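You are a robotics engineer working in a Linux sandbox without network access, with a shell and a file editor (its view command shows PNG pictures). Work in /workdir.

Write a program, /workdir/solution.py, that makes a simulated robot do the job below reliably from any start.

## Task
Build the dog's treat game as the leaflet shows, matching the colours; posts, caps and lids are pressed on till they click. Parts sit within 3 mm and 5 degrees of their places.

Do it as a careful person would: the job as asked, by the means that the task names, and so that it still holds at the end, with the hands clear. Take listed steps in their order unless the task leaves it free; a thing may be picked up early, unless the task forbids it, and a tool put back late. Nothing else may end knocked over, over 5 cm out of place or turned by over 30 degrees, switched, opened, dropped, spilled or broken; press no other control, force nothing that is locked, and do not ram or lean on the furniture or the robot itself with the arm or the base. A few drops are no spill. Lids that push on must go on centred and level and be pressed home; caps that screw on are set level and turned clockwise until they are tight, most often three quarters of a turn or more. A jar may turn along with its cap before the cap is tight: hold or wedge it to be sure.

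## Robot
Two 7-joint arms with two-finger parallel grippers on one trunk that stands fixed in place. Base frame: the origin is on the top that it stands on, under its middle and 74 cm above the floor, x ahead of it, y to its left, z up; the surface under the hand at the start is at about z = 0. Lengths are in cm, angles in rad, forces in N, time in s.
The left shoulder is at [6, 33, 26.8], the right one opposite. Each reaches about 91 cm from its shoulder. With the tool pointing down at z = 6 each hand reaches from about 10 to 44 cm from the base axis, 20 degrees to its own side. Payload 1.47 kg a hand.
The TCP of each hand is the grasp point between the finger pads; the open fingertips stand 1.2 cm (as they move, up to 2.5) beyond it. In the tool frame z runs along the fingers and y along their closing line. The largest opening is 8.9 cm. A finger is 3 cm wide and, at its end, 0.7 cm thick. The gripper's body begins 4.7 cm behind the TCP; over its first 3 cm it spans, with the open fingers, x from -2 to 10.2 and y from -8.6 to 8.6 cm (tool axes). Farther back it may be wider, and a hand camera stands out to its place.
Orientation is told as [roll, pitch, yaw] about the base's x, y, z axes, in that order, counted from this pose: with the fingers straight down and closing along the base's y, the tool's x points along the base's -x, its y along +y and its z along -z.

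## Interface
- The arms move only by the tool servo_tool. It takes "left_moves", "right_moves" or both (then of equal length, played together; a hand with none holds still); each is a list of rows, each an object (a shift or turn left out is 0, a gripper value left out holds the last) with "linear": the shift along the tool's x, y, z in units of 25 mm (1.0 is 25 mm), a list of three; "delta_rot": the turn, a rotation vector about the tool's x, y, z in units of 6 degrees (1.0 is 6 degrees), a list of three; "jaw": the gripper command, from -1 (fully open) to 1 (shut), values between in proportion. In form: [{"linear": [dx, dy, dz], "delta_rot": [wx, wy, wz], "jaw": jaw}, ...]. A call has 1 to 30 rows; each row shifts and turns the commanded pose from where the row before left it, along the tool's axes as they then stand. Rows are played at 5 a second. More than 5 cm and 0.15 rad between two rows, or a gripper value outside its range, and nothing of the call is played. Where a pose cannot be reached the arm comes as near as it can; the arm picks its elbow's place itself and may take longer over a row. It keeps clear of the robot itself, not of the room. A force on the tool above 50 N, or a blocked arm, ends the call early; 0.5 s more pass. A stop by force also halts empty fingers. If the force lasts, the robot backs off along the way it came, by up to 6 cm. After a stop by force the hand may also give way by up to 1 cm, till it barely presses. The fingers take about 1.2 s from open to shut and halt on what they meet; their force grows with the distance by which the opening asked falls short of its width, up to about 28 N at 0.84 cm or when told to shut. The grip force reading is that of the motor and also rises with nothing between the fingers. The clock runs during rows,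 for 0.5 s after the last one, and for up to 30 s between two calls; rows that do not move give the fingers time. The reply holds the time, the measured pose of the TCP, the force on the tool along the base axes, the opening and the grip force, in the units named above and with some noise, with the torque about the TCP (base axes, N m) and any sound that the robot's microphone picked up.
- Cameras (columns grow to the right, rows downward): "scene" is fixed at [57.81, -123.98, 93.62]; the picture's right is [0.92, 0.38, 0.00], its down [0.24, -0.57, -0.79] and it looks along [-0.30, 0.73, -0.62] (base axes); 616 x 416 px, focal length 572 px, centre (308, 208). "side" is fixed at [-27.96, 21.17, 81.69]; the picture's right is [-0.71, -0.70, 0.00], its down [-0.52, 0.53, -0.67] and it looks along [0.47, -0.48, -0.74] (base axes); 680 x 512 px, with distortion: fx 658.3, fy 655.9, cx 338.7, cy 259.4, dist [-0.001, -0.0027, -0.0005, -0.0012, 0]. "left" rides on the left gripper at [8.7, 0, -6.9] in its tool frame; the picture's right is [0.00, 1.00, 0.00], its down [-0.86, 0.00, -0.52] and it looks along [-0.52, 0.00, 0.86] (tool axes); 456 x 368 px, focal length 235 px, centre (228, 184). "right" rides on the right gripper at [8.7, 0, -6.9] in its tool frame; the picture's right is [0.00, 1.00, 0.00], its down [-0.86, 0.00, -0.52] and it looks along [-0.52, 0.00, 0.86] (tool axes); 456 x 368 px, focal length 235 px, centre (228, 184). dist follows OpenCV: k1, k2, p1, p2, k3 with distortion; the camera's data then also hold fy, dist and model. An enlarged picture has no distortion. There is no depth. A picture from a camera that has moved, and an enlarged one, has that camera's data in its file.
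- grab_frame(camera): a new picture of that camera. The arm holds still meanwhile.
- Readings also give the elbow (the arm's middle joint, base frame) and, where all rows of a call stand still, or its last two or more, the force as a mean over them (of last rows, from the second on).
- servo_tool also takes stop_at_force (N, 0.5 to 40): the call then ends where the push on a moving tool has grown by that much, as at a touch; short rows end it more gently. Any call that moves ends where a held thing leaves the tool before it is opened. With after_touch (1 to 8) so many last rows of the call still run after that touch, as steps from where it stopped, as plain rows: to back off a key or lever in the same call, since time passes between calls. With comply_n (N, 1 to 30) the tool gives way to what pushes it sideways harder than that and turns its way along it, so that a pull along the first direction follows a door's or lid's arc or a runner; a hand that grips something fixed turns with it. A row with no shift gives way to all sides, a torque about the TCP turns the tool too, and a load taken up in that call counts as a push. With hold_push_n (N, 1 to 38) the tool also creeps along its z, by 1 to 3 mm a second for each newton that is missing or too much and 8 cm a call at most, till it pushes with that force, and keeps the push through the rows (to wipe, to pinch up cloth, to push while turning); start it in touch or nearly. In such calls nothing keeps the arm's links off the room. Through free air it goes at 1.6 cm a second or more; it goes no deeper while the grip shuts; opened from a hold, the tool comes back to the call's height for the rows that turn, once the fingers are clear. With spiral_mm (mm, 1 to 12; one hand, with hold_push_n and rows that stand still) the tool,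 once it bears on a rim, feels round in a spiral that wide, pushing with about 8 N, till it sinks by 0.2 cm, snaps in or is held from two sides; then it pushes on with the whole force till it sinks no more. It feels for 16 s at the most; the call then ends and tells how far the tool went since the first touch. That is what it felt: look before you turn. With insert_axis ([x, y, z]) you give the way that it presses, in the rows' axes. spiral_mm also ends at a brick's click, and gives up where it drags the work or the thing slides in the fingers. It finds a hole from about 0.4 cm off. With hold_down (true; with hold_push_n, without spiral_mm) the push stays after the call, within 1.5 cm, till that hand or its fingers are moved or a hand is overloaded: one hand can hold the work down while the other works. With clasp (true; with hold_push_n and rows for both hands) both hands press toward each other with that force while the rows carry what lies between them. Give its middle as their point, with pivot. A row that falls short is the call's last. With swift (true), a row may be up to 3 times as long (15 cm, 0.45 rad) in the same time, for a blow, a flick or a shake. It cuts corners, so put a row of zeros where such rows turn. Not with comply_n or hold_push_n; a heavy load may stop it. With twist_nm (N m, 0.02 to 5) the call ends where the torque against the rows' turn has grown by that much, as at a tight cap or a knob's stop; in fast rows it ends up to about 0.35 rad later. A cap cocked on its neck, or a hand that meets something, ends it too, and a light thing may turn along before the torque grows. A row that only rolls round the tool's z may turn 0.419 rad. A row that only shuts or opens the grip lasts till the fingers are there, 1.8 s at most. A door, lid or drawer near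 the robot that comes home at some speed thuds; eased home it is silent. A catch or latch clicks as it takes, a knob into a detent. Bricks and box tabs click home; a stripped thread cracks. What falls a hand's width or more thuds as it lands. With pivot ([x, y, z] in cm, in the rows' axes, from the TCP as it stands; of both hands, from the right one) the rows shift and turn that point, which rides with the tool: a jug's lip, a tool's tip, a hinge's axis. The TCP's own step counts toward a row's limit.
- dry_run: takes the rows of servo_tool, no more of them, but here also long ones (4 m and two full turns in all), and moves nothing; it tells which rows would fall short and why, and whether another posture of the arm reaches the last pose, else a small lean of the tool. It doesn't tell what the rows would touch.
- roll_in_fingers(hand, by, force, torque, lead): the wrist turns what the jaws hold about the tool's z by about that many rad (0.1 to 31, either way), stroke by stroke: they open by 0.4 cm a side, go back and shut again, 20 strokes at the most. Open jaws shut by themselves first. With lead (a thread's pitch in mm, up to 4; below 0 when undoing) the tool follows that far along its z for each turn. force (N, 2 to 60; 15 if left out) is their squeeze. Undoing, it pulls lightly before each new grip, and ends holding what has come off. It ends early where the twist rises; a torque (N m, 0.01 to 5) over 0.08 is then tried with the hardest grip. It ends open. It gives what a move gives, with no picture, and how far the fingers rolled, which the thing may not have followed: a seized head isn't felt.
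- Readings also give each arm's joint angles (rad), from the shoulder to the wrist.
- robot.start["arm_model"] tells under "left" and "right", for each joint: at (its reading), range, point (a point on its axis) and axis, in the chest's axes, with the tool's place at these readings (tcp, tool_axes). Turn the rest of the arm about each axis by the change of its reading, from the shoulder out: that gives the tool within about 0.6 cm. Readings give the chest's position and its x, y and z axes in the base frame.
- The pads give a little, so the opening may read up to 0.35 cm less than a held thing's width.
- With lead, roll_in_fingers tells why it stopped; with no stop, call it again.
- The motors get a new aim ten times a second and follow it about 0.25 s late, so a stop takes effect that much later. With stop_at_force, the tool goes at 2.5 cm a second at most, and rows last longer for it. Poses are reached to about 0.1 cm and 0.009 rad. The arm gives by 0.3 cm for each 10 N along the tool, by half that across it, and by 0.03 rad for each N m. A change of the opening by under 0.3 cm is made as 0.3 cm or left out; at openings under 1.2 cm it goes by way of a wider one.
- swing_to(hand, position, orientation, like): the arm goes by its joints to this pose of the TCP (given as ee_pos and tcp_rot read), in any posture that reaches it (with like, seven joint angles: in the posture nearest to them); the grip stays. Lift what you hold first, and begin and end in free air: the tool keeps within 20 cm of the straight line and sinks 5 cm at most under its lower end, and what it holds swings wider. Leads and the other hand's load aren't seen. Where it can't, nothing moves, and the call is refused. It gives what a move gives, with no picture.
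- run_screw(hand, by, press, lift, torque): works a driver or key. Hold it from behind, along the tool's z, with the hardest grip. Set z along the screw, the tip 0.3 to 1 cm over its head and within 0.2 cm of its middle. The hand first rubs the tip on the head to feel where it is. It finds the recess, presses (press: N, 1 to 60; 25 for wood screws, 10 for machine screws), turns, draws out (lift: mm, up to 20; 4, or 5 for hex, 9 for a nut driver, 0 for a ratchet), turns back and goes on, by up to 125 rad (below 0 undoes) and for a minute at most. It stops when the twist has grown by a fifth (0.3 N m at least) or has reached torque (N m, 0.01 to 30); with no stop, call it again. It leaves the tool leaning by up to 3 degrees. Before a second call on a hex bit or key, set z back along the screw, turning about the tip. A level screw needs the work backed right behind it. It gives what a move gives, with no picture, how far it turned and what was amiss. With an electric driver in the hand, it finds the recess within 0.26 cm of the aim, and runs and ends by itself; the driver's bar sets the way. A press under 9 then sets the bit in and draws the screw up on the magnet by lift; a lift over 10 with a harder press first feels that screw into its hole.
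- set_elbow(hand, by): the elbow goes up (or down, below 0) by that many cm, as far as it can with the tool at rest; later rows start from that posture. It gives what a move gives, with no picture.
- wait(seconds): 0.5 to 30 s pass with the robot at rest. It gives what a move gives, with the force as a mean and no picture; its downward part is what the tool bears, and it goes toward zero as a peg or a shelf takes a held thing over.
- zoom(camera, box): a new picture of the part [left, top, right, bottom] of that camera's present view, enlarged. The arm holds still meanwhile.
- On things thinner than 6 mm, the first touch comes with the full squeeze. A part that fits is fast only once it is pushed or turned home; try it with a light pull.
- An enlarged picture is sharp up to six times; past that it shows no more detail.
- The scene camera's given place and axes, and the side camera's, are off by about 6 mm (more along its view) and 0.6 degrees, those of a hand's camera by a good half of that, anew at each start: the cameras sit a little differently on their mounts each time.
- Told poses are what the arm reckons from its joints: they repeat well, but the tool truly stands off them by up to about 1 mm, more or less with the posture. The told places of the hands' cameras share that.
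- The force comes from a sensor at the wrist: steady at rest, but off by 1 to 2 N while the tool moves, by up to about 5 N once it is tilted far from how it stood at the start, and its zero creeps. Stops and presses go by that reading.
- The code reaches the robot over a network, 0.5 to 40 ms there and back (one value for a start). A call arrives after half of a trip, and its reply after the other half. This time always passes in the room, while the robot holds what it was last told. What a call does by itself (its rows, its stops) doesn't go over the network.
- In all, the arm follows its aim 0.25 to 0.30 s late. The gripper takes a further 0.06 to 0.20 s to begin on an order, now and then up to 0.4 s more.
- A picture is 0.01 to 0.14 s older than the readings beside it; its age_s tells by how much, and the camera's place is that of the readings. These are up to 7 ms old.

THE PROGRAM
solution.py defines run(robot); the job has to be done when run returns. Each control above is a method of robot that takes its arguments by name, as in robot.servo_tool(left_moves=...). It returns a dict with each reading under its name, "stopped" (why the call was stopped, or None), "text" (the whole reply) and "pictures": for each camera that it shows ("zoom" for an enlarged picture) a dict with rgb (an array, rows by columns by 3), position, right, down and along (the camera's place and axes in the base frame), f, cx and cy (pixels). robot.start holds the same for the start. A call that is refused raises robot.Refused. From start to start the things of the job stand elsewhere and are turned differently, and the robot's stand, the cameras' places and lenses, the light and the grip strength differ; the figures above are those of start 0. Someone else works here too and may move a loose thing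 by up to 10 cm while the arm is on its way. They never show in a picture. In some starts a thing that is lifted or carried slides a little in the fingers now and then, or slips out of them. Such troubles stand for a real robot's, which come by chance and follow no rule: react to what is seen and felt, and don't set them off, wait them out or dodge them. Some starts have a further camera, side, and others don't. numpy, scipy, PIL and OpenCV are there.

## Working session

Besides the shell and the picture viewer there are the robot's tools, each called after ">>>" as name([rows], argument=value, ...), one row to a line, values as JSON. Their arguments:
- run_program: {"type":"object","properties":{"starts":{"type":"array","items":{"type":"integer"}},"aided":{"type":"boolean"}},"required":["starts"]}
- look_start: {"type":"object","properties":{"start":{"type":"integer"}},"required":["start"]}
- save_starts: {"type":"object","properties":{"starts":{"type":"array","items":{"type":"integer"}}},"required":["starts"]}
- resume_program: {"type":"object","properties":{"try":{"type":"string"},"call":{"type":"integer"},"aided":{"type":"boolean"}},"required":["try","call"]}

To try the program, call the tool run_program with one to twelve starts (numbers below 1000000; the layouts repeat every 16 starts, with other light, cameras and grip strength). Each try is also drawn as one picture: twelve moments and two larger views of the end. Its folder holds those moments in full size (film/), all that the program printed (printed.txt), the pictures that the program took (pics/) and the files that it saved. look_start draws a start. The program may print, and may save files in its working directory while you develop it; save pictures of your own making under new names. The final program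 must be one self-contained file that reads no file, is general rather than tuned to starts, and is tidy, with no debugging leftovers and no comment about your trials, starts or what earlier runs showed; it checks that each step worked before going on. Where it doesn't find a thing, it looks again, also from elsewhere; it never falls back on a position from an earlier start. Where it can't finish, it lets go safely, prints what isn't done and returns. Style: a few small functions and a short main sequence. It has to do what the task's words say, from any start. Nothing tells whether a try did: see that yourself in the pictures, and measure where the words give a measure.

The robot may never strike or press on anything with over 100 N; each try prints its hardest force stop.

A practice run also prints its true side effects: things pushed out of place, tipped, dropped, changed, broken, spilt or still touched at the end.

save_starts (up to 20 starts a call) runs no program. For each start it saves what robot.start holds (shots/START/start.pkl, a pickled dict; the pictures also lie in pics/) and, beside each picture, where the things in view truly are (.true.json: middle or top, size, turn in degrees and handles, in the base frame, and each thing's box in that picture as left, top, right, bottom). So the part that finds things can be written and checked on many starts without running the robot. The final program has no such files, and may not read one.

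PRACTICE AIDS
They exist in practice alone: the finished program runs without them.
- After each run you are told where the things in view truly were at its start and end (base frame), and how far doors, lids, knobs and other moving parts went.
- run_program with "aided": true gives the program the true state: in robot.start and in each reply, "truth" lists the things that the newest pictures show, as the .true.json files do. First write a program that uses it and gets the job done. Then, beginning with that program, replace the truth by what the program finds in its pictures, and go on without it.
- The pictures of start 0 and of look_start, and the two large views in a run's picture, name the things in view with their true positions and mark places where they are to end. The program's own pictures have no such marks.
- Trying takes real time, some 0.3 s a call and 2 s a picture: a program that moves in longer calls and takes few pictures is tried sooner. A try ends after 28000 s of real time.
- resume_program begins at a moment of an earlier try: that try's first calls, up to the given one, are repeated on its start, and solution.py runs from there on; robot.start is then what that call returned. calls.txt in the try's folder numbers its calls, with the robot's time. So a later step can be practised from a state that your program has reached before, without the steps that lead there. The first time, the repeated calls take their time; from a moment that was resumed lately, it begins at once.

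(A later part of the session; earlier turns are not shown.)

```bash
cd /workdir; cp -r src src_v9b; n=$(grep -n "===== yellow post" runs/076_start170/log.txt | head -1 | cut -d: -f1); tail -n +$n runs/076_start170/log.txt | grep -v "^   search\|^error\|^over\|^dipped\|^righted" | head -60 | cut -c1-200; cat src/c_vision.py | sed -n '/^def orient/,/^def [a-z]/p'
```

```text
===== yellow post
plan yellow post left 3.32 build [30.44 -1.48 11.49  2.07  0.   -0.  ] [59.73 -1.2  12.33 -0.21  0.   -0.  ]
find yellow post 0.97 [8.89 3.04 6.02]
find blue post 0.97 [12.64 -3.    6.02]
find red cap 1.00 [16.01  6.33  1.05]
find blue cap 0.89 [20.18 -1.5   1.  ]
orient yellow post [-0.06  0.17 -0.01  0.  ]
fit#10 t=204.1 yellow post 0.95 [8.89 3.03 5.99] 122.78
plan yellow post left -6.95 build [30.11 -1.47 11.43  2.05  0.   -0.  ] [59.73 -1.2  12.33  1.36  0.   -0.  ]
last look 0.95 0.01
   ! t=216.2 stopped in row 3 (left hand): the held thing left the tool; the commanded pose is now the measured one []
TROUBLE 1 t=216.2 yellow post it slipped out of the fingers
fit#11 t=229.2 board 0.97 [ 23.94 -23.17   1.61] -80.75
orient yellow post [-0.11  0.39 -0.02  0.05]
fit#12 t=247.5 yellow post 0.92 [8.9  2.98 5.74] 123.08 [ 8.87  2.97 -0.25][  0.2    0.28 123.08]
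    truth yellow post [ 0.1  -0.02 -0.26] 0 0
find blue post 0.85 [12.6  -3.29  6.01]
find red cap 0.86 [15.96  5.95  1.01]
find yellow cap 0.75 [24.52  4.31  0.96]
find blue cap 0.78 [20.12 -1.6   0.97]
find orange lid 0.89 [26.7  13.94  0.92]
find orange lid 0.92 [43.61 -1.26  0.95]
===== yellow post
plan yellow post left 2.77 build [30.16 -1.47 11.43  2.05 -0.    0.  ] [59.68 -1.2  12.45  1.36  0.   -0.  ]
find yellow post 0.95 [9.08 3.19 5.98]
find blue post 0.97 [12.66 -3.    5.99]
find red cap 1.00 [16.04  6.32  1.02]
find blue cap 0.98 [20.26 -1.54  0.88]
orient yellow post [ 0.17 -0.08  0.   -0.01]
fit#13 t=260.8 yellow post 0.95 [9.09 3.18 5.99] 123.03
plan yellow post left -6.96 build [29.98 -1.47 11.43  2.04  0.   -0.  ] [59.68 -1.2  12.45  1.36  0.   -0.  ]
last look 0.97 0.05
carry 28.60
orient yellow post [ 0.06  0.07  0.   -0.02]
fit#14 t=280.7 yellow post 0.82 [ 27.66 -22.62  20.89] -171.07 [-0.09 -0.08 11.45][ -0.34   0.42 179.9 ] [-0.01 -0.03 11.41][ 0.   -0.27 89.82]
fit#15 t=280.7 board 0.97 [ 24.05 -22.91   1.49] -80.71
fit#16 t=280.7 board 0.00 [ 24.05 -22.91   1.49] -80.71
lowered [0.71 0.71 0.  ] [  0.44   0.45 -17.55] [ 0.31 -0.28 -0.27]
pressed 5 0.18 0
   ! t=310.1 stopped in row 9 (left hand): the force on the tool changed by as much as was asked; the commanded pose now li ['heard: snap']
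pressed 22 0.06 1
fit#17 t=312.4 board 0.95 [ 23.97 -23.26   1.46] -80.72
fit#18 t=312.4 yellow post 0.84 [ 27.92 -22.58   6.75] 99.30
===== blue post
plan blue post right 3.42 build [30.75  1.35 11.43  1.34  0.    0.  ] [23.47  0.04 12.3   0.12 -0.   -0.  ]
find blue post 0.97 [12.53 -3.28  5.95]
find red cap 0.99 [15.82  6.11  0.97]
find yellow cap 0.97 [24.41  4.47  0.95]
find blue cap 0.99 [20.11 -1.82  0.84]
find orange lid 0.98 [26.43 14.19  0.94]
orient blue post [ 0.17 -0.05  0.   -0.01]
fit#19 t=338.9 blue post 0.97 [12.53 -3.28  5.99] 65.16
plan blue post right -9.63 build [30.43  1.35 11.43  1.35 -0.   -0.  ] [23.47  0.04 12.3   0.12 -0.   -0.  ]
last look 0.98 0.05
carry 28.56
orient blue post [ 0.06 -0.01  0.   -0.02]
fit#20 t=361.9 blue post 0.80 [ 29.57 -32.09  20.49] -80.24 [ 0.01  0.04 11.62][ -0.53   0.33 -89.85] [-0.04  0.   11.38][ -0.18   0.18 -89.75]
fit#21 t=361.9 board 0.96 [ 23.75 -22.96   1.47] -80.39
fit#22 t=361.9 board 0.00 [ 23.75 -22.96   1.48] -80.39
lowered [0.71 0.71 0.  ] [  0.27   0.63 -17.53] [ 0.04  0.06 -0.43]
def orient(part, views):
    """Of the poses with the same outline, gives the part the one whose slot or hollow is seen where it should be."""
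    def score(T):
        total = 0.
        for view, (normal, *points) in product(views, marks(part.name)):
            ray = view.told[:3, 3] - moved(T, points[0][0])
            hollow, *beside = np.log(sample(view.rgb, view.project(moved(T, points))).max(2) + 10)
            total += (max(0, T[:3, :3] @ normal @ ray / norm(ray) - 0.1) * view.sees(moved(T, np.vstack(points)))
                      * (min(np.median(abs((hollow - beside).sum(0))), 0.3) - 0.08))
        return total

    flip = shift(z=part.height) @ turn(x=np.pi)
    poses = [part.pose @ T for T in (np.eye(4), turn(z=np.pi / 2), flip, flip @ turn(z=np.pi / 2))]
    log('orient', part, np.array([score(T) for T in poses]))  #D
    part.pose = max(poses[:4 if part.name == 'post' else 3], key=lambda T: score(T) + 0.007 * (T is poses[0]))
```

```bash
cd /workdir; n=$(grep -n "===== orange lid" runs/076_start163/log.txt | head -1 | cut -d: -f1); tail -n +$n runs/076_start163/log.txt | grep -v "^   search\|^find\|^over\|^dipped\|^righted" | head -75 | cut -c1-200
```

```text
===== orange lid
plan orange lid left 3.92 build [71.35 -0.49  2.88  0.03  0.   -0.15] [57.93 -0.71 15.73  0.74  0.1  -0.11]
orient orange lid [ 0.    0.   -0.07 -0.06]
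fit#50 t=573.7 orange lid 0.92 [69.06 -0.85  0.75] -1.75
plan orange lid left -6.08 build [71.41 -0.49  2.71 -0.06 -0.01 -0.15] [57.93 -0.71 15.74  0.74  0.1  -0.11]
last look 1.00 0.14
carry 20.87
fit#51 t=590.7 orange lid 0.83 [49.1  -4.47 23.44] 31.87 [-0.22 -0.01  2.69][ 2.59  8.82 30.09] [-0.25 -0.01  2.79][ 2.57  8.43 30.04]
fit#52 t=590.7 board 0.95 [45.27 -0.78  1.48] -177.74
fit#53 t=590.7 tube 0.83 [50.29 -4.61  9.1 ] -177.88 [-0.06  0.03  0.02][-0.07  0.07 -0.14]
lowered [1. 0. 0.] [-1.62 -3.02 -5.54] [-0.88 -0.02  0.49]
pressed 5 0.85 0
fit#54 t=613.6 board 0.93 [45.32 -0.82  1.49] -177.91
fit#55 t=613.6 orange lid 0.70 [50.23 -4.47 14.09] 32.10
error orange lid [0.05 0.14 0.29] [ 0.5  -1.56  0.02]
TROUBLE 1 t=613.6 orange lid it did not click
fit#56 t=626.0 board 0.95 [45.26 -0.86  1.49] -177.84
orient orange lid [ 0.    0.   -0.11 -0.11]
fit#57 t=642.5 orange lid 0.98 [50.26 -4.46 14.36] 8.69 [50.35 -4.38 13.62][ 5.86 -7.32  9.03]
    truth orange lid [-0.04  0.04  0.06] 11 9
error orange lid [0.06 0.23 0.59] [ 5.12 -7.89 -0.6 ]
===== orange lid
plan orange lid left 4.33 build [57.97 -0.7  16.32 -1.68 -0.    0.  ] [57.99 -0.71 15.73  0.69  0.1  -0.12]
orient orange lid [ 0.    0.   -0.06 -0.06]
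fit#58 t=651.8 orange lid 1.00 [50.22 -4.55 14.51] 5.45
plan orange lid left -6.74 build [58.   -0.71 16.49 -1.67  0.    0.  ] [57.98 -0.71 15.76  0.76  0.13 -0.13]
last look 0.97 0.05
carry 20.84
fit#59 t=671.2 orange lid 0.89 [48.69 -4.78 23.24] 144.58 [-0.32  0.    2.82][ 14.58   4.98 141.15] [-0.29  0.    2.7 ][ 13.35   4.62 141.42]
fit#60 t=671.2 board 0.95 [45.29 -0.85  1.49] -177.87
fit#61 t=671.2 tube 0.79 [50.43 -4.72  9.12] -177.99 [-0.18  0.15  0.03][ 0.82  0.09 -0.12]
lowered [1. 0. 0.] [-1.12  0.73 -8.92] [0.   0.11 0.07]
pressed 5 0.12 0
   ! t=694.7 stopped in row 10 (left hand): the force on the tool changed by as much as was asked; the commanded pose now l ['heard: snap']
pressed 22 -0.01 1
fit#62 t=697.2 board 0.98 [45.33 -0.82  1.51] -177.95
fit#63 t=697.2 orange lid 1.00 [50.53 -4.69 13.97] 144.39
error orange lid [-0.27 -0.09  0.14] [-0.52 -0.25 -0.16]
===== orange lid
plan orange lid left 28.81 stand [82.66 -0.48  3.07 -0.45 -0.33 -0.68] [36.   -0.32  2.92  1.3   0.72 -0.2 ]
orient orange lid [ 0.    0.   -0.06 -0.06]
fit#64 t=708.8 orange lid 0.92 [79.68 -6.02  0.75] 10.90
plan orange lid left 18.76 stand [82.7  -0.48  2.93 -0.37 -0.27 -0.7 ] [36.   -0.32  2.93  1.3   0.72 -0.2 ]
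last look 1.00 0.19
carry 21.33
set down [-0.02  0.04  0.04] [ 1.61  0.33 -0.93  2.59 -0.89  0.64  2.47]
plan orange lid left 1.18 build [36.19 -0.3   2.51  0.23  0.    0.  ] [51.4  -0.83 15.58  0.87 -0.   -0.  ]
orient orange lid [ 0.    0.   -0.06 -0.06]
fit#65 t=749.9 orange lid 1.00 [40.69 22.41  0.75] 117.63
plan orange lid left -8.82 build [36.27 -0.3   2.51  0.26 -0.   -0.  ] [51.4  -0.83 15.58  0.87 -0.   -0.  ]
last look 1.00 0.16
carry 20.64
fit#66 t=769.4 orange lid 0.86 [40.81 -4.89 23.39] 122.10 [ 0.09 -0.    2.51][  0.2   -0.05 120.29] [ 0.05 -0.01  2.61][ -0.05  -0.19 120.24]
fit#67 t=769.4 board 0.96 [45.32 -0.84  1.46] -177.88
fit#68 t=769.4 tube 0.83 [40.62 -5.01  9.09] -177.88 [ 0.04 -0.04  0.04][-0.46 -0.15  0.01]
lowered [1. 0. 0.] [-1.74 -3.47 -5.8 ] [-0.68 -0.07  0.12]
pressed 5 1.06 0
fit#69 t=792.6 board 0.93 [45.3  -0.99  1.51] -177.47
fit#70 t=792.6 orange lid 0.55 [40.64 -5.35 14.02] 122.78
error orange lid [-0.13  0.11  0.21] [-0.82 -0.97  0.24]
TROUBLE 2 t=792.6 orange lid it did not click
fit#71 t=806.7 board 0.95 [45.26 -0.98  1.51] -177.37
orient orange lid [ 0.    0.   -0.11 -0.1 ]
fit#72 t=824.3 orange lid 0.96 [40.68 -5.36 14.37] 2.90 [40.76 -5.21 13.65][11.72 -7.09  3.64]
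    truth orange lid [-0.02  0.04  0.07] 15 14
error orange lid [-0.01 -0.14  0.57] [11.41 -7.49  1.04]
===== orange lid
plan orange lid left 3.51 build [51.79 -0.84 16.4  -1.24 -0.    0.  ] [51.45 -0.84 15.84  0.83  0.18 -0.16]
orient orange lid [ 0.    0.   -0.07 -0.07]
fit#73 t=834.2 orange lid 0.99 [40.66 -5.48 14.52] -1.87
plan orange lid left -7.21 build [51.87 -0.84 16.57 -1.22 -0.    0.  ] [51.45 -0.84 15.85  0.93  0.21 -0.15]
last look 0.99 0.06
carry 20.96
fit#74 t=853.5 orange lid 0.88 [38.56 -5.49 23.28] 122.78 [-0.41 -0.01  2.87][ 15.84   9.64 116.57] [-0.4  -0.    2.77][ 15.43   9.35 116.39]
fit#75 t=853.5 board 0.93 [45.25 -1.01  1.44] -177.35
```

```bash
cd /workdir && md5sum solution.py dev/final_v8.py && wc -l src/*.py && ls runs | tail -5 && cp dev/final_v8.py solution.py && md5sum solution.py
```

```text
1e5a0b7b2c84ad3910b4d4ebedb5b48f  solution.py
8ca6a1d85e048b6debf6c10f22e05758  dev/final_v8.py
   85 src/a_geometry.py
  204 src/b_kit.py
  288 src/c_vision.py
  210 src/d_arm.py
  214 src/e_bench.py
  188 src/f_plan.py
  358 src/g_steps.py
 1547 total
076_start170
076_start172
076_start173
076_start174
076_start183
8ca6a1d85e048b6debf6c10f22e05758  solution.py
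```

```bash
cd /workdir && cat src/a_geometry.py src/b_kit.py src/c_vision.py
```

```text
"""Builds the dog's treat game: posts, tubes, caps, lids and cups, in the leaflet's order.

Lengths are in cm, angles in rad. A pose is a 4 x 4 matrix.
"""
from contextlib import suppress
from dataclasses import dataclass
from functools import lru_cache, partial
from itertools import product

import cv2
import numpy as np
from numpy.linalg import inv, norm
from scipy.optimize import least_squares
from scipy.spatial import ConvexHull
from scipy.spatial.transform import Rotation


# ---------------------------------------------------------------- geometry

def pose(position=(0, 0, 0), turn=(0, 0, 0)):
    """The pose with this position and this rotation vector."""
    T = np.eye(4)
    T[:3, :3], T[:3, 3] = Rotation.from_rotvec(turn).as_matrix(), position
    return T


def shift(x=0., y=0., z=0.):
    return pose((x, y, z))


def turn(x=0., y=0., z=0.):
    return pose(turn=(x, y, z))


def turn_of(T):
    return Rotation.from_matrix(T[:3, :3]).as_rotvec()


def heading_of(direction):
    return np.arctan2(direction[1], direction[0])


def moved(T, points):
    return np.asarray(points) @ T[:3, :3].T + T[:3, 3]


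def unlike(A, B):
    """How much two poses differ: 1 for 15 cm, or for 20 degrees."""
    return norm((A - B)[:3, 3]) / 15 + norm((A - B)[:3, :3]) / 0.5


def wrap(angle):
    return (angle + np.pi) % (2 * np.pi) - np.pi


def box(xs, ys, zs):
    return np.array(list(product(xs, ys, zs)), float)


def lathe(*rings, n=36):
    """Points on circles about z, each given as (radius, height)."""
    a = np.arange(n) * 2 * np.pi / n
    return np.vstack([np.c_[r * np.cos(a), r * np.sin(a), np.full(n, z)] for r, z in rings])


def faces_of(points):
    """The planes that bound the points' convex hull."""
    return np.unique(ConvexHull(points).equations.round(3), axis=0)


def outside(faces, points):
    """How far each point lies outside each plane."""
    return points @ faces[:, :3].T + faces[:, 3]


def hides(faces, eye, points):
    """Whether that convex solid is in the way from the eye to each point."""
    a, b = outside(faces, eye), outside(faces, points)
    crossing = a / (a - b + 1e-12)
    return np.where(a >= b, crossing, 0).max(1) < np.minimum(np.where(a < b, crossing, 1).min(1), 1)


def hand_pose(position, heading, tilt=0.):
    """Fingers down, the camera's side toward heading; tilt leans the fingers that way."""
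    return pose(position, (0, 0, heading)) @ turn(x=np.pi) @ turn(y=tilt)


# ---------------------------------------------------------------- the kit and the hand
# A part's frame has its origin in the middle of its foot, z up and x along its slot or pins.
# The board's x runs along the row of sockets.

SOCKETS = {'red': -9.6, 'yellow': 0., 'blue': 9.6}
SOCKET_ROW, WELL_ROW, BOARD_TOP = 4., -4.32, 2.7


@dataclass
class Kind:
    symmetry: int           # turns about z that leave it the same; 0 for a round one
    width: float = 0.       # between the fingers
    grip: float = 0.        # height down to which the fingertips take it
    seat: float = 0.        # height of its foot in the finished game
    depth: float = 0.       # how far it sinks from the first touch to there
    edge: float = 0.        # from its axis to the edge that goes in first; below 0 if it goes over its mate
    hover: float = 0.       # from this far above, the camera sees it and its place apart
    press_gap: float = 0.   # opening of the fingertips that press it home; 0 if it does not click
    most_tilt: float = 0.8  # of the hand that puts it in
    on_side: float = 90.    # its tilt, in degrees, when it has fallen over


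KINDS = {
    'board': Kind(1),
    'post': Kind(2, 3.0, 9.0, 0.9, 1.8, 2.12, 12., 1.3),
    'tube': Kind(2, 4.4, 6.6, 4.1, 2.65, 0., 7.5),
    'cap': Kind(4, 3.8, 0.25, 11.7, 1.2, -2.2, 6.5, 1.3, most_tilt=0.65),
    'lid': Kind(0, 5.0, 0.25, 13.05, 1.05, -2.25, 8.5, 2.2, most_tilt=0.35),
    'cup': Kind(0, 1.86, 3.3, 1.9, 0.8, 2.5, 11., most_tilt=0.95, on_side=115.),
}


@dataclass
class Piece:
    """A convex solid, or a hole in one, whose outline is looked for in the pictures."""
    corners: np.ndarray
    colour: str
    hole: bool = False
    shows: tuple = (True, False)    # whether it shows on a standing thing (True), on a lying one (False)


def square(half, *heights):
    return box((-half, half), (-half, half), heights)


def board_pieces(colour):
    pieces = [Piece(box((-14.5, 14.5), (-8.5, 8.5), (0.3, BOARD_TOP)), colour)]
    for name, x in SOCKETS.items():
        pieces += [Piece(square(half, BOARD_TOP) + (x, SOCKET_ROW, 0), name, hole)
                   for half, hole in ((2.2, False), (1.56, True))]
        pieces.append(Piece(lathe((2.63, BOARD_TOP)) + (x, WELL_ROW, 0), 'pale', hole=True))
    return pieces


def tube_pieces(colour):
    bosses = [moved(shift(z=6.5) @ turn(y=side * np.pi / 2), lathe((0.8, 2.15), (0.8, 3.1))) for side in (1, -1)]
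    return [Piece(lathe((2.2, 0), (2.2, 0.8)), colour), Piece(lathe((2.2, 0), (2.2, 10)), colour, shows=(False,)),
            Piece(lathe((1.93, 10)), colour, hole=True, shows=(True,)),
            *[Piece(corners, colour, shows=(True,)) for corners in (lathe((2.2, 10)), *bosses)]]


TUBE_MOUTH = faces_of(lathe((2, 9.6), (2, 9.7), n=12))  # no outline shows through it

SHAPES = {
    'board': board_pieces,
    'post': lambda colour: [Piece(square(1.486, 0.01, 11.99), colour)],
    'tube': tube_pieces,
    'cap': lambda colour: [Piece(square(1.885, 0.01, 1.99), colour)],
    'lid': lambda colour: [Piece(lathe((2.5, 0), (2.5, 1.5)), colour)],
    'cup': lambda colour: [Piece(lathe((2.5, 0), (2.5, 1.2), (1.7, 3.1)), colour),
                           Piece(lathe((0.93, 3), (0.93, 4.6)), colour)],
}


def marks(name):
    """What the outline does not tell: a face's normal, points on a hollow in it and points beside them."""
    if name == 'post':
        cuts = [((0, 0, 1), box((-1.2, -0.9, 0.9, 1.2), [0], [12]))]
        cuts += [((x, 0, 0), box([1.5 * x], [0], (10.4, 10.8, 11.2, 11.6))) for x in (1, -1)]
        return [(normal, cut, cut + (0, 1, 0), cut - (0, 1, 0)) for normal, cut in cuts]
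    if name == 'cap':
        ring = np.vstack([moved(turn(z=i * np.pi / 2), box([1], (-0.6, 0, 0.6), [0])) for i in range(4)])
        return [((0, 0, -1), 1.3 * ring, 1.72 * ring)]
    return [((0, 0, -1), lathe((1.95, 0)), lathe((2.36, 0)))] if name == 'lid' else []


class Thing:
    def __init__(self, name, colour, place=None):
        self.name, self.colour, self.kind = name, colour, KINDS[name]
        self.pieces = SHAPES[name](colour)
        self.corners = np.vstack([piece.corners for piece in self.pieces])
        self.middle, self.height = (self.corners.min(0) + self.corners.max(0)) / 2, self.corners[:, 2].max()
        pins = box((-4.5, 4.5), (0,), (6.5,)) if name == 'tube' else self.corners[:0]
        self.faces = faces_of(np.vstack([self.corners, pins]))
        self.place = None if place is None else shift(*place, self.kind.seat)   # on the board
        self.local = self.base = None   # once it is built in, its base is the board and it moves with that
        self.taken_from = None          # its pose when it was last picked up
        self.in_the_open = False        # whether a hand has stood it where there is room all round
        self.presses, self.clicked, self.done = 0, False, False

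    def __str__(self):
        return self.name if self.name in ('board', 'tube') else f'{self.colour} {self.name}'

    @property
    def pose(self):
        return self.base.pose @ self.local if self.base else self.local

    @pose.setter
    def pose(self, T):
        self.local = inv(self.base.pose) @ T if self.base else T

    def rest_on(self, base):
        self.base, self.pose = base, self.pose

    def centre(self):
        return moved(self.pose, self.middle)

    def points(self):
        """Points all over it, where it now is."""
        return moved(self.pose, np.vstack([self.corners * (1, 1, share) for share in np.linspace(0, 1, 6)]))

    def upright(self):
        return self.pose[2, 2] > 0.9

    def lowest(self):
        return moved(self.pose, self.corners)[:, 2].min()

    def in_well(self):
        return 1.5 < self.lowest() < BOARD_TOP - 0.1

    def rests(self):
        """Poses in which it can lie on the table, with its middle over the origin."""
        tilts = (0, self.kind.on_side, 180)[:3 if self.name == 'cup' else 2]
        poses = [turn(x=np.radians(tilt)) @ shift(*-self.middle) for tilt in tilts]
        return [shift(z=-moved(T, self.corners)[:, 2].min()) @ T for T in poses]

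    def lean(self):
        """The turn, in its own frame, that would lay it flat."""
        up = self.pose[2, :3]
        side = np.pi / 2 * round(heading_of(up) / (np.pi / 2)) if self.name in ('post', 'cap') else heading_of(up)
        ups = [moved(turn(z=side) @ turn(y=tilt), (0, 0, 1)) for tilt in np.radians((0, self.kind.on_side, 180))]
        return np.cross(max(ups, key=up.dot), up)

    def settle(self, tolerance=0.12):
        """Lays it flat on the table or the board, if it is within that angle of lying so."""
        if norm(self.lean()) < tolerance:
            self.pose = self.pose @ shift(*self.middle) @ turn(*self.lean()) @ shift(*-self.middle)
        level = 0 if self.lowest() < 2 else BOARD_TOP
        if self.lowest() < level + 0.9:
            self.pose = shift(z=level - self.lowest()) @ self.pose

    def hull(self):
        return self.faces @ inv(self.pose)


def parts_in_order():
    sockets = [(colour, (x, SOCKET_ROW)) for colour, x in SOCKETS.items()]
    between = [(x / 2, SOCKET_ROW) for x in SOCKETS.values() if x]
    return ([Thing('post', *socket) for socket in sockets] + [Thing('tube', 'pale', place) for place in between]
            + [Thing('cap', *socket) for socket in sockets] + [Thing('lid', 'orange', place) for place in between]
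            + [Thing('cup', 'green', (x, WELL_ROW)) for x in SOCKETS.values()])


def alike(part, T):
    """The poses in which the part would look the same as at T."""
    n = part.kind.symmetry or 48
    return [T @ turn(z=2 * np.pi * i / n) for i in range(n)]


def tip_depth(gap):
    """How far the fingertips stand beyond the TCP."""
    return np.interp(gap, (1.8, 3.8, 5, 6.5, 8.9), (2.5, 2.4, 2.26, 1.97, 1.2))


def finger_boxes(gap):
    """The fingers as ranges of x, y and z in the tool's frame."""
    y, tip = gap / 2, tip_depth(gap)
    one = [((-1.5, 1.5), (y, y + 0.8), (tip - 1.7, tip)), ((-1.5, 1.5), (y, y + 1.9), (tip - 4.2, tip - 1.7)),
           ((-2, 2), (y, y + 4.2), (-8, tip - 4.7))]
    return one + [(xs, (-ys[1], -ys[0]), zs) for xs, ys, zs in one]


WRIST_POINTS = box((-4, 0, 4), np.linspace(-9.5, 9.5, 7), (-4, 0, 4))

# The robot's fixed body: the foot, plate and leaning pole of its trunk, and the columns of its arms.
BODY = [faces_of(points) for points in (
    lathe((5, 0), (5, 4.5), (3.5, 9), n=12), box((-14, 7.2), (-2.7, 2.7), (9, 10.4)),
    moved(shift(-0.8, 0, 10) @ turn(y=-0.22), lathe((1.6, 0), (1.6, 80), n=8)),
    *[lathe((6.4, 0), (4, 30), n=12) + (6, y, 0) for y in (33, -33)])]


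def room_to_body(points):
    return min(outside(faces, points).max(1).min() for faces in BODY)


@lru_cache
def hand_points(gap):
    """Points that fill the fingers, the hand's body, its camera and the knuckles."""
    y = np.interp(gap, (0, 3, 8.9), (5.2, 6.6, 8.7))
    body = [((-6.2, 4), (-6, 6), (-22, -7.7)), ((2, 10.2), (-2.2, 2.2), (-13, -4.7)), ((-1, 1), (-y, y), (-7, -4))]
    return np.vstack([box(*(np.linspace(a, b, min(5, int((b - a) / 0.9) + 2)) for a, b in ranges))
                      for ranges in finger_boxes(gap) + body])


# ---------------------------------------------------------------- seeing

# Typical values of log(red / green) and log(blue / green).
COLOURS = {
    'grey': [(0, 0), (-0.07, 0.04), (0.04, -0.08), (-0.06, 0.2)],
    'table': [(-0.16, 0.09), (-0.24, 0.17)],
    'wood': [(0.14, -0.24), (0.21, -0.38), (0.28, -0.5)],
    'red': [(0.55, 0.02), (0.95, -0.1)],
    'orange': [(0.38, -0.33), (0.46, -0.62), (0.56, -0.95)],
    'yellow': [(0.11, -0.6), (0.16, -1.05)],
    'green': [(-0.45, -0.28), (-0.8, -0.52), (-0.3, -0.6)],
    'blue': [(-0.29, 0.38), (-0.58, 0.54)],
}
TABLE_HUE = np.array([-0.2, 0.12])


def hues_of(rgb):
    logs = np.log(cv2.GaussianBlur(np.float32(rgb), (0, 0), 0.7) + 6)
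    return logs[..., ::2] - logs[..., 1:2]


def commonest_hue(rgb):
    """Of the hues that the table could have under a colour cast, the one that the picture shows most."""
    counts = np.histogramdd((hues_of(rgb) - TABLE_HUE).reshape(-1, 2), 61, [(-0.305, 0.305)] * 2)[0]
    peak = np.unravel_index(cv2.GaussianBlur(counts, (0, 0), 2).argmax(), counts.shape)
    return TABLE_HUE + (np.array(peak) - 30) / 100


def colour_maps(rgb, table_hue):
    """For each colour, 1 where it shows. The table, which has about that hue, tells the camera's colour cast."""
    hues = hues_of(rgb)
    table = norm(hues - table_hue, axis=2) < 0.13
    a, b = np.moveaxis(hues + TABLE_HUE - (np.median(hues[table], 0) if table.mean() > 0.2 else table_hue), 2, 0)
    nearest = np.argmin([np.min([np.hypot(a - p, b - q) for p, q in typical], 0) for typical in COLOURS.values()], 0)
    return {name: np.float32(nearest == i) for i, name in enumerate(COLOURS)}


def camera_pose(picture):
    axes = np.array([picture['right'], picture['down'], picture['along']]).T
    return pose(picture['position'], Rotation.from_matrix(axes).as_rotvec())


def sample(image, uv):
    uv = np.float32(uv)
    flat = uv.reshape(-1, uv.shape[-2], 2)
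    values = [cv2.remap(image, flat[i:i + 30000], None, cv2.INTER_LINEAR) for i in range(0, len(flat), 30000)]
    return np.concatenate(values).reshape(uv.shape[:-1] + image.shape[2:])


class View:
    """A picture with its camera, and each pixel's colour by name."""

    def __init__(self, picture, arm=None):
        self.arm, self.told = arm, camera_pose(picture)
        self.f, self.centre = picture['f'], np.array([picture['cx'], picture['cy']]) - 0.5
        self.rgb = cv2.GaussianBlur(np.float32(picture['rgb']), (0, 0), 0.7)
        self.size = np.array(self.rgb.shape[1::-1])
        self.maps = colour_maps(picture['rgb'], np.median(arm.table_hues, 0) if arm else TABLE_HUE)
        self.maps['pale'] = np.log(self.rgb.min(2) + 10) / 0.3
        fingers = [moved(arm.pose, box(*ranges)) for ranges in finger_boxes(arm.gap + 0.2)] if arm else []
        self.fingers = [faces_of(corners) for corners in fingers]
        self.clear = np.ones(self.size[::-1], np.float32)   # 0 where the fingers hide the scene
        for corners in fingers and [*fingers, np.vstack(fingers[2::3])]:
            cv2.fillConvexPoly(self.clear, self.polygon(corners), 0)

    def camera(self):
        return self.told @ self.arm.mount_error if self.arm else self.told

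    def project(self, points):
        q = moved(inv(self.camera()), points)
        return q[..., :2] / np.maximum(q[..., 2:], 0.5) * self.f + self.centre

    def shows(self, uv, margin=3):
        return ((uv > margin) & (uv < self.size - 1 - margin)).all(-1)

    def sees(self, points):
        """The share of these points that is in the picture, and not behind the fingers or the robot's body."""
        hidden = np.any([hides(faces, self.told[:3, 3], points) for faces in BODY], 0)
        return np.mean(sample(self.clear, self.project(points)) * ~hidden)

    def scale(self, point):
        """Pixels for each cm at that point."""
        return self.f / norm(point - self.told[:3, 3])

    def polygon(self, points):
        return cv2.convexHull(np.int32(np.clip(self.project(points), -3e4, 3e4).round()))

    def paint(self, things):
        """For each pixel the number of the colour that these things should give it."""
        image, eye = np.zeros(self.size[::-1], np.uint8), self.told[:3, 3]
        for thing in sorted(things, key=lambda thing: (thing.name != 'board', -norm(thing.centre() - eye))):
            for piece in thing.pieces if thing.name != 'tube' else []:
                number = 0 if piece.hole else list(COLOURS).index(piece.colour)
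                cv2.fillConvexPoly(image, self.polygon(moved(thing.pose, piece.corners)), number)
        return image

    def outline(self, thing, others):
        """Yields each piece's colour, the points of its outline that should show, and their outward normals."""
        painted = self.paint([thing, *others])
        near = [other.hull() for other in others if norm(other.centre() - thing.centre()) < 30]
        if thing.name == 'tube' and thing.upright():
            near.append(TUBE_MOUTH @ inv(thing.pose))
        for piece in [piece for piece in thing.pieces if (abs(thing.pose[2, 2]) > 0.7) in piece.shows]:
            uv = self.project(moved(thing.pose, piece.corners))
            order = cv2.convexHull(np.float32(uv), returnPoints=False)[:, 0]
            uv, corners = uv[order], piece.corners[np.r_[order, order[0]]]
            length = np.r_[0, np.cumsum(norm(np.diff(corners, axis=0), axis=1))]
            along = np.arange(0.1, length[-1], max(0.2, length[-1] / 150))
            points = np.column_stack([np.interp(along, length, c) for c in corners.T])
            way = (np.roll(uv, -1, 0) - uv)[np.searchsorted(length, along) - 1]
            normals = way[:, ::-1] * (1, -1) / (norm(way, axis=1)[:, None] + 1e-9) * (-1 if piece.hole else 1)
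            placed = moved(thing.pose, points)
            uv = self.project(placed)
            keep = self.shows(uv, 5)
            for faces in self.fingers + BODY + near:
                keep &= ~hides(faces, self.camera()[:3, 3], placed)
            if piece.colour != 'pale':
                beside = np.int32((uv + 3 * normals)[keep].round())
                keep[keep] = painted[beside[:, 1], beside[:, 0]] != list(COLOURS).index(piece.colour)
            if keep.any():
                yield piece.colour, points[keep], normals[keep]

    def edges(self, uv, normals, colour, reach):
        """Where that colour ends along each normal, within reach pixels, and whether it does."""
        steps = np.arange(-reach - 3, reach + 3.1, 0.5)
        rays = uv[:, None] + normals[:, None] * steps[:, None]
        values = sample(self.maps[colour], rays)
        drop = np.clip(values[:, :-6] - values[:, 6:], 0, None)
        best = np.argmax(np.minimum(drop, 1) * (1 - 0.5 * (steps[3:-3] / (reach + 2)) ** 2) + 0.01 * drop, 1)
        found = drop[np.arange(len(uv)), best] > (0.2 if colour == 'pale' else 0.45)
        rgb = sample(self.rgb, rays)
        contrast, at = norm(rgb[:, 2:] - rgb[:, :-2], axis=2) ** 3, steps[3:-3][best]
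        for _ in range(2):
            weights = contrast * (abs(steps[1:-1] - at[:, None]) <= 1.6) + 1e-9
            at = weights @ steps[1:-1] / weights.sum(1)
        return uv + normals * at[:, None], found & self.shows(uv + normals * at[:, None])

    def evidence(self, colour, known, around):
        """For each pixel: 1 where it speaks for a further thing of that colour, -1 where against."""
        maps = self.maps
        if colour == 'pale':
            scale, pale = self.scale(around), maps['pale']
            usual = cv2.medianBlur(np.uint8(pale * 12), min(int(12 * scale), 250) | 1) / np.float32(12)
            white = np.uint8(pale > np.median(pale[self.clear > 0]) + 1.2)
            _, labels, stats, _ = cv2.connectedComponentsWithStats(white)
            large = cv2.dilate(white * (stats[labels, cv2.CC_STAT_AREA] > 90 * scale ** 2), np.ones((5, 5)))
            paler = (pale - usual) * (maps['table'] + maps['grey']) * (1 - large)
            return np.clip(cv2.dilate(paler, np.ones((3, 3))) * 2 - 0.5, -0.5, 1) * self.clear
        votes = 1.2 * maps[colour] - 0.2 - 0.8 * (maps['table'] + (colour != 'wood') * maps['wood'])
        taken = np.uint8(self.paint(known) == list(COLOURS).index(colour))
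        return votes * (cv2.dilate(taken, np.ones((5, 5))) == 0) * self.clear


# How far a thing may be off its expected pose: shifts along x, y and z, and turns about them.
ON_TABLE = (1, 1, 0.05, 0.003, 0.003, 0.3)
ROUGHLY = (1, 1, 0.3, 0.05, 0.05, 0.3)
ANYHOW = (1.5, 1.5, 1.5, 0.3, 0.3, 0.3)
SEATED = (0.1, 0.1, 0.1, 0.015, 0.015, 0.03)
IN_HAND = (0.5, 0.1, 0.3, 0.01, 0.1, 0.015)
ROLLS_IN_HAND = (0.5, 0.1, 0.3, 0.015, 0.1, 0.15)


def at_rest(part):
    """The spread for a loose part; it is wider if the part leans on something."""
    return ROUGHLY if part.pose is not None and norm(part.lean()) > 0.1 else ON_TABLE


def fit(thing, views, others, spread, reach=0.6, axes=np.eye(4), riders=(), camera_spread=()):
    """Moves the thing till its outline lies on the edges seen; returns the share of it that does.

    The riders move along and count as a part of it. With camera_spread the error in the mounting
    of the views' camera is found too.
    """
    frame, spread = pose(thing.centre(), turn_of(axes)), np.r_[spread, camera_spread]
    start, x, share = inv(frame) @ thing.pose, np.zeros(len(spread)), 0.

    def misses(x):
        thing.pose = frame @ pose(x[:3], x[3:6]) @ start
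        if camera_spread:
            views[0].arm.mount_error = pose(x[6:9], x[9:])
        return np.concatenate([((view.project(moved(member.pose, points)) - edges) * normals).sum(1)
                               for view, member, points, normals, edges in seen]) / scales

    def residuals(x):
        miss, soft = misses(x), np.maximum(reach / 5, 0.4 / scales)
        tamed = np.sign(miss) * soft * np.sqrt(np.log1p((miss / soft) ** 2))
        return np.r_[tamed / np.maximum(0.015, 0.3 / scales) * np.sqrt(30 / len(miss)), x / spread]

    for reach in (reach, reach / 2, 0.2, 0.1):
        seen, scales, wanted = [], [], 0
        for view, member in product(views, (thing, *riders)):
            scale = view.scale(member.centre())
            rest = [other for other in (thing, *others) if other is not member]
            for colour, points, normals in view.outline(member, rest):
                uv = view.project(moved(member.pose, points))
                edges, found = view.edges(uv, normals, colour, max(2, round(reach * scale)))
                seen.append((view, member, points[found], normals[found], edges[found]))
                scales += [scale] * found.sum()
                wanted += len(points)
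        if len(scales) < 12:
            return 0.
        scales = np.array(scales)
        x = least_squares(residuals, x, x_scale=spread, max_nfev=25, ftol=1e-4).x
        share = np.sum(abs(misses(x)) < np.maximum(0.06, 1.2 / scales)) / wanted
    return share


def probes(thing, rest):
    """Groups of points on the thing: the colour that should show, the points, and how to sum them up."""
    if thing.name == 'tube':
        wall = lathe((2.07, 10), n=14) if abs(rest[2, 2]) > 0.7 else box((-1.4, 0, 1.4), [0], (2, 4, 6, 8, 9.4))
        pins = box((-3.8, -2.9, -2.4, 2.4, 2.9, 3.8), [0], [6.5])
        return [('pale', points, np.mean) for points in (wall, lathe((1.5, 0.5), n=8), pins)]
    groups = []
    for piece in thing.pieces:
        middle = piece.corners.mean(0)
        corners = piece.corners[::max(1, len(piece.corners) // 12)] - middle
        if piece.colour == thing.colour:
            points = np.vstack([middle + corners * size for size in (0.85, 0.55, 0.2)])
            groups += [(piece.colour, points, np.mean)] * (3 if thing.name == 'board' else 1)
        elif not piece.hole:
            groups.append((piece.colour, middle + lathe((1.2, 0), (1.9, 0), (2.6, 0), n=8), np.max))
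    return groups


def search(thing, views, others, around, radius, rest=np.eye(4), heights=(0,), least=0.2):
    """Yields the likeliest poses of the thing lying like rest at one of these heights, best first."""
    groups = probes(thing, rest)
    votes = [{colour: view.evidence(colour, others, around) for colour in {group[0] for group in groups}}
             for view in views]
    line = np.arange(-radius, radius, 1.2 if thing.name == 'board' else 0.5)
    places = box(line + around[0], line + around[1], heights)
    for other in others:
        places = places[outside(other.hull(), places + (0, 0, 1)).max(1) > 0.8]

    def scores(places, T, groups):
        total, weight = 0., 0.6
        for view, vote in zip(views, votes):
            for colour, points, sum_up in groups:
                uv = view.project(places[:, None] + moved(T, points))
                total += sum_up(sample(vote[colour], uv), 1) / len(groups)
                weight += sample(view.clear, uv).mean(1) / len(groups)
        return total / weight

    colour, points, _ = groups[0]
    if thing.name != 'tube' or abs(rest[2, 2]) < 0.7:
        points = points.mean(0) + (points - points.mean(0))[::2] * 0.4
    places = places[np.argsort(-scores(places, rest, [(colour, points, np.mean)]))[:500 * min(4, len(heights))]]
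    symmetry = thing.kind.symmetry if abs(rest[2, 2]) > 0.7 else 1
    turns = [turn(z=yaw) @ rest for yaw in np.arange(0, 2 * np.pi / symmetry, np.pi / 18)] if symmetry else [rest]
    table = np.array([scores(places, T, groups) for T in turns])
    least = max(least, 0.7 * table.max())
    log('   search', thing, table.max())  #D
    for _ in range(3):
        i, j = np.unravel_index(np.argmax(table), table.shape)
        if table[i, j] > least:
            yield pose(places[j]) @ turns[i]
        table[:, norm(places - places[j], axis=1) < 5] = 0


def fit_best(thing, starts, views, *arguments, **options):
    """Fits the thing from each of these poses and keeps the best, or the first if that is nearly as good."""
    results = [(0., 0., thing.pose)]
    for i, thing.pose in enumerate(starts):
        share = fit(thing, views, *arguments, **options) * (thing.lowest() > -1)
        share *= min(1, max(view.sees(moved(thing.pose, thing.corners)) for view in views) / 0.6)
        results.append((share * (1 if i else 1.1), share, thing.pose))
    _, share, thing.pose = max(results, key=lambda result: result[0])
    return share


def orient(part, views):
    """Of the poses with the same outline, gives the part the one whose slot or hollow is seen where it should be."""
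    def score(T):
        total = 0.
        for view, (normal, *points) in product(views, marks(part.name)):
            ray = view.told[:3, 3] - moved(T, points[0][0])
            hollow, *beside = np.log(sample(view.rgb, view.project(moved(T, points))).max(2) + 10)
            total += (max(0, T[:3, :3] @ normal @ ray / norm(ray) - 0.1) * view.sees(moved(T, np.vstack(points)))
                      * (min(np.median(abs((hollow - beside).sum(0))), 0.3) - 0.08))
        return total

    flip = shift(z=part.height) @ turn(x=np.pi)
    poses = [part.pose @ T for T in (np.eye(4), turn(z=np.pi / 2), flip, flip @ turn(z=np.pi / 2))]
    log('orient', part, np.array([score(T) for T in poses]))  #D
    part.pose = max(poses[:4 if part.name == 'post' else 3], key=lambda T: score(T) + 0.007 * (T is poses[0]))
```

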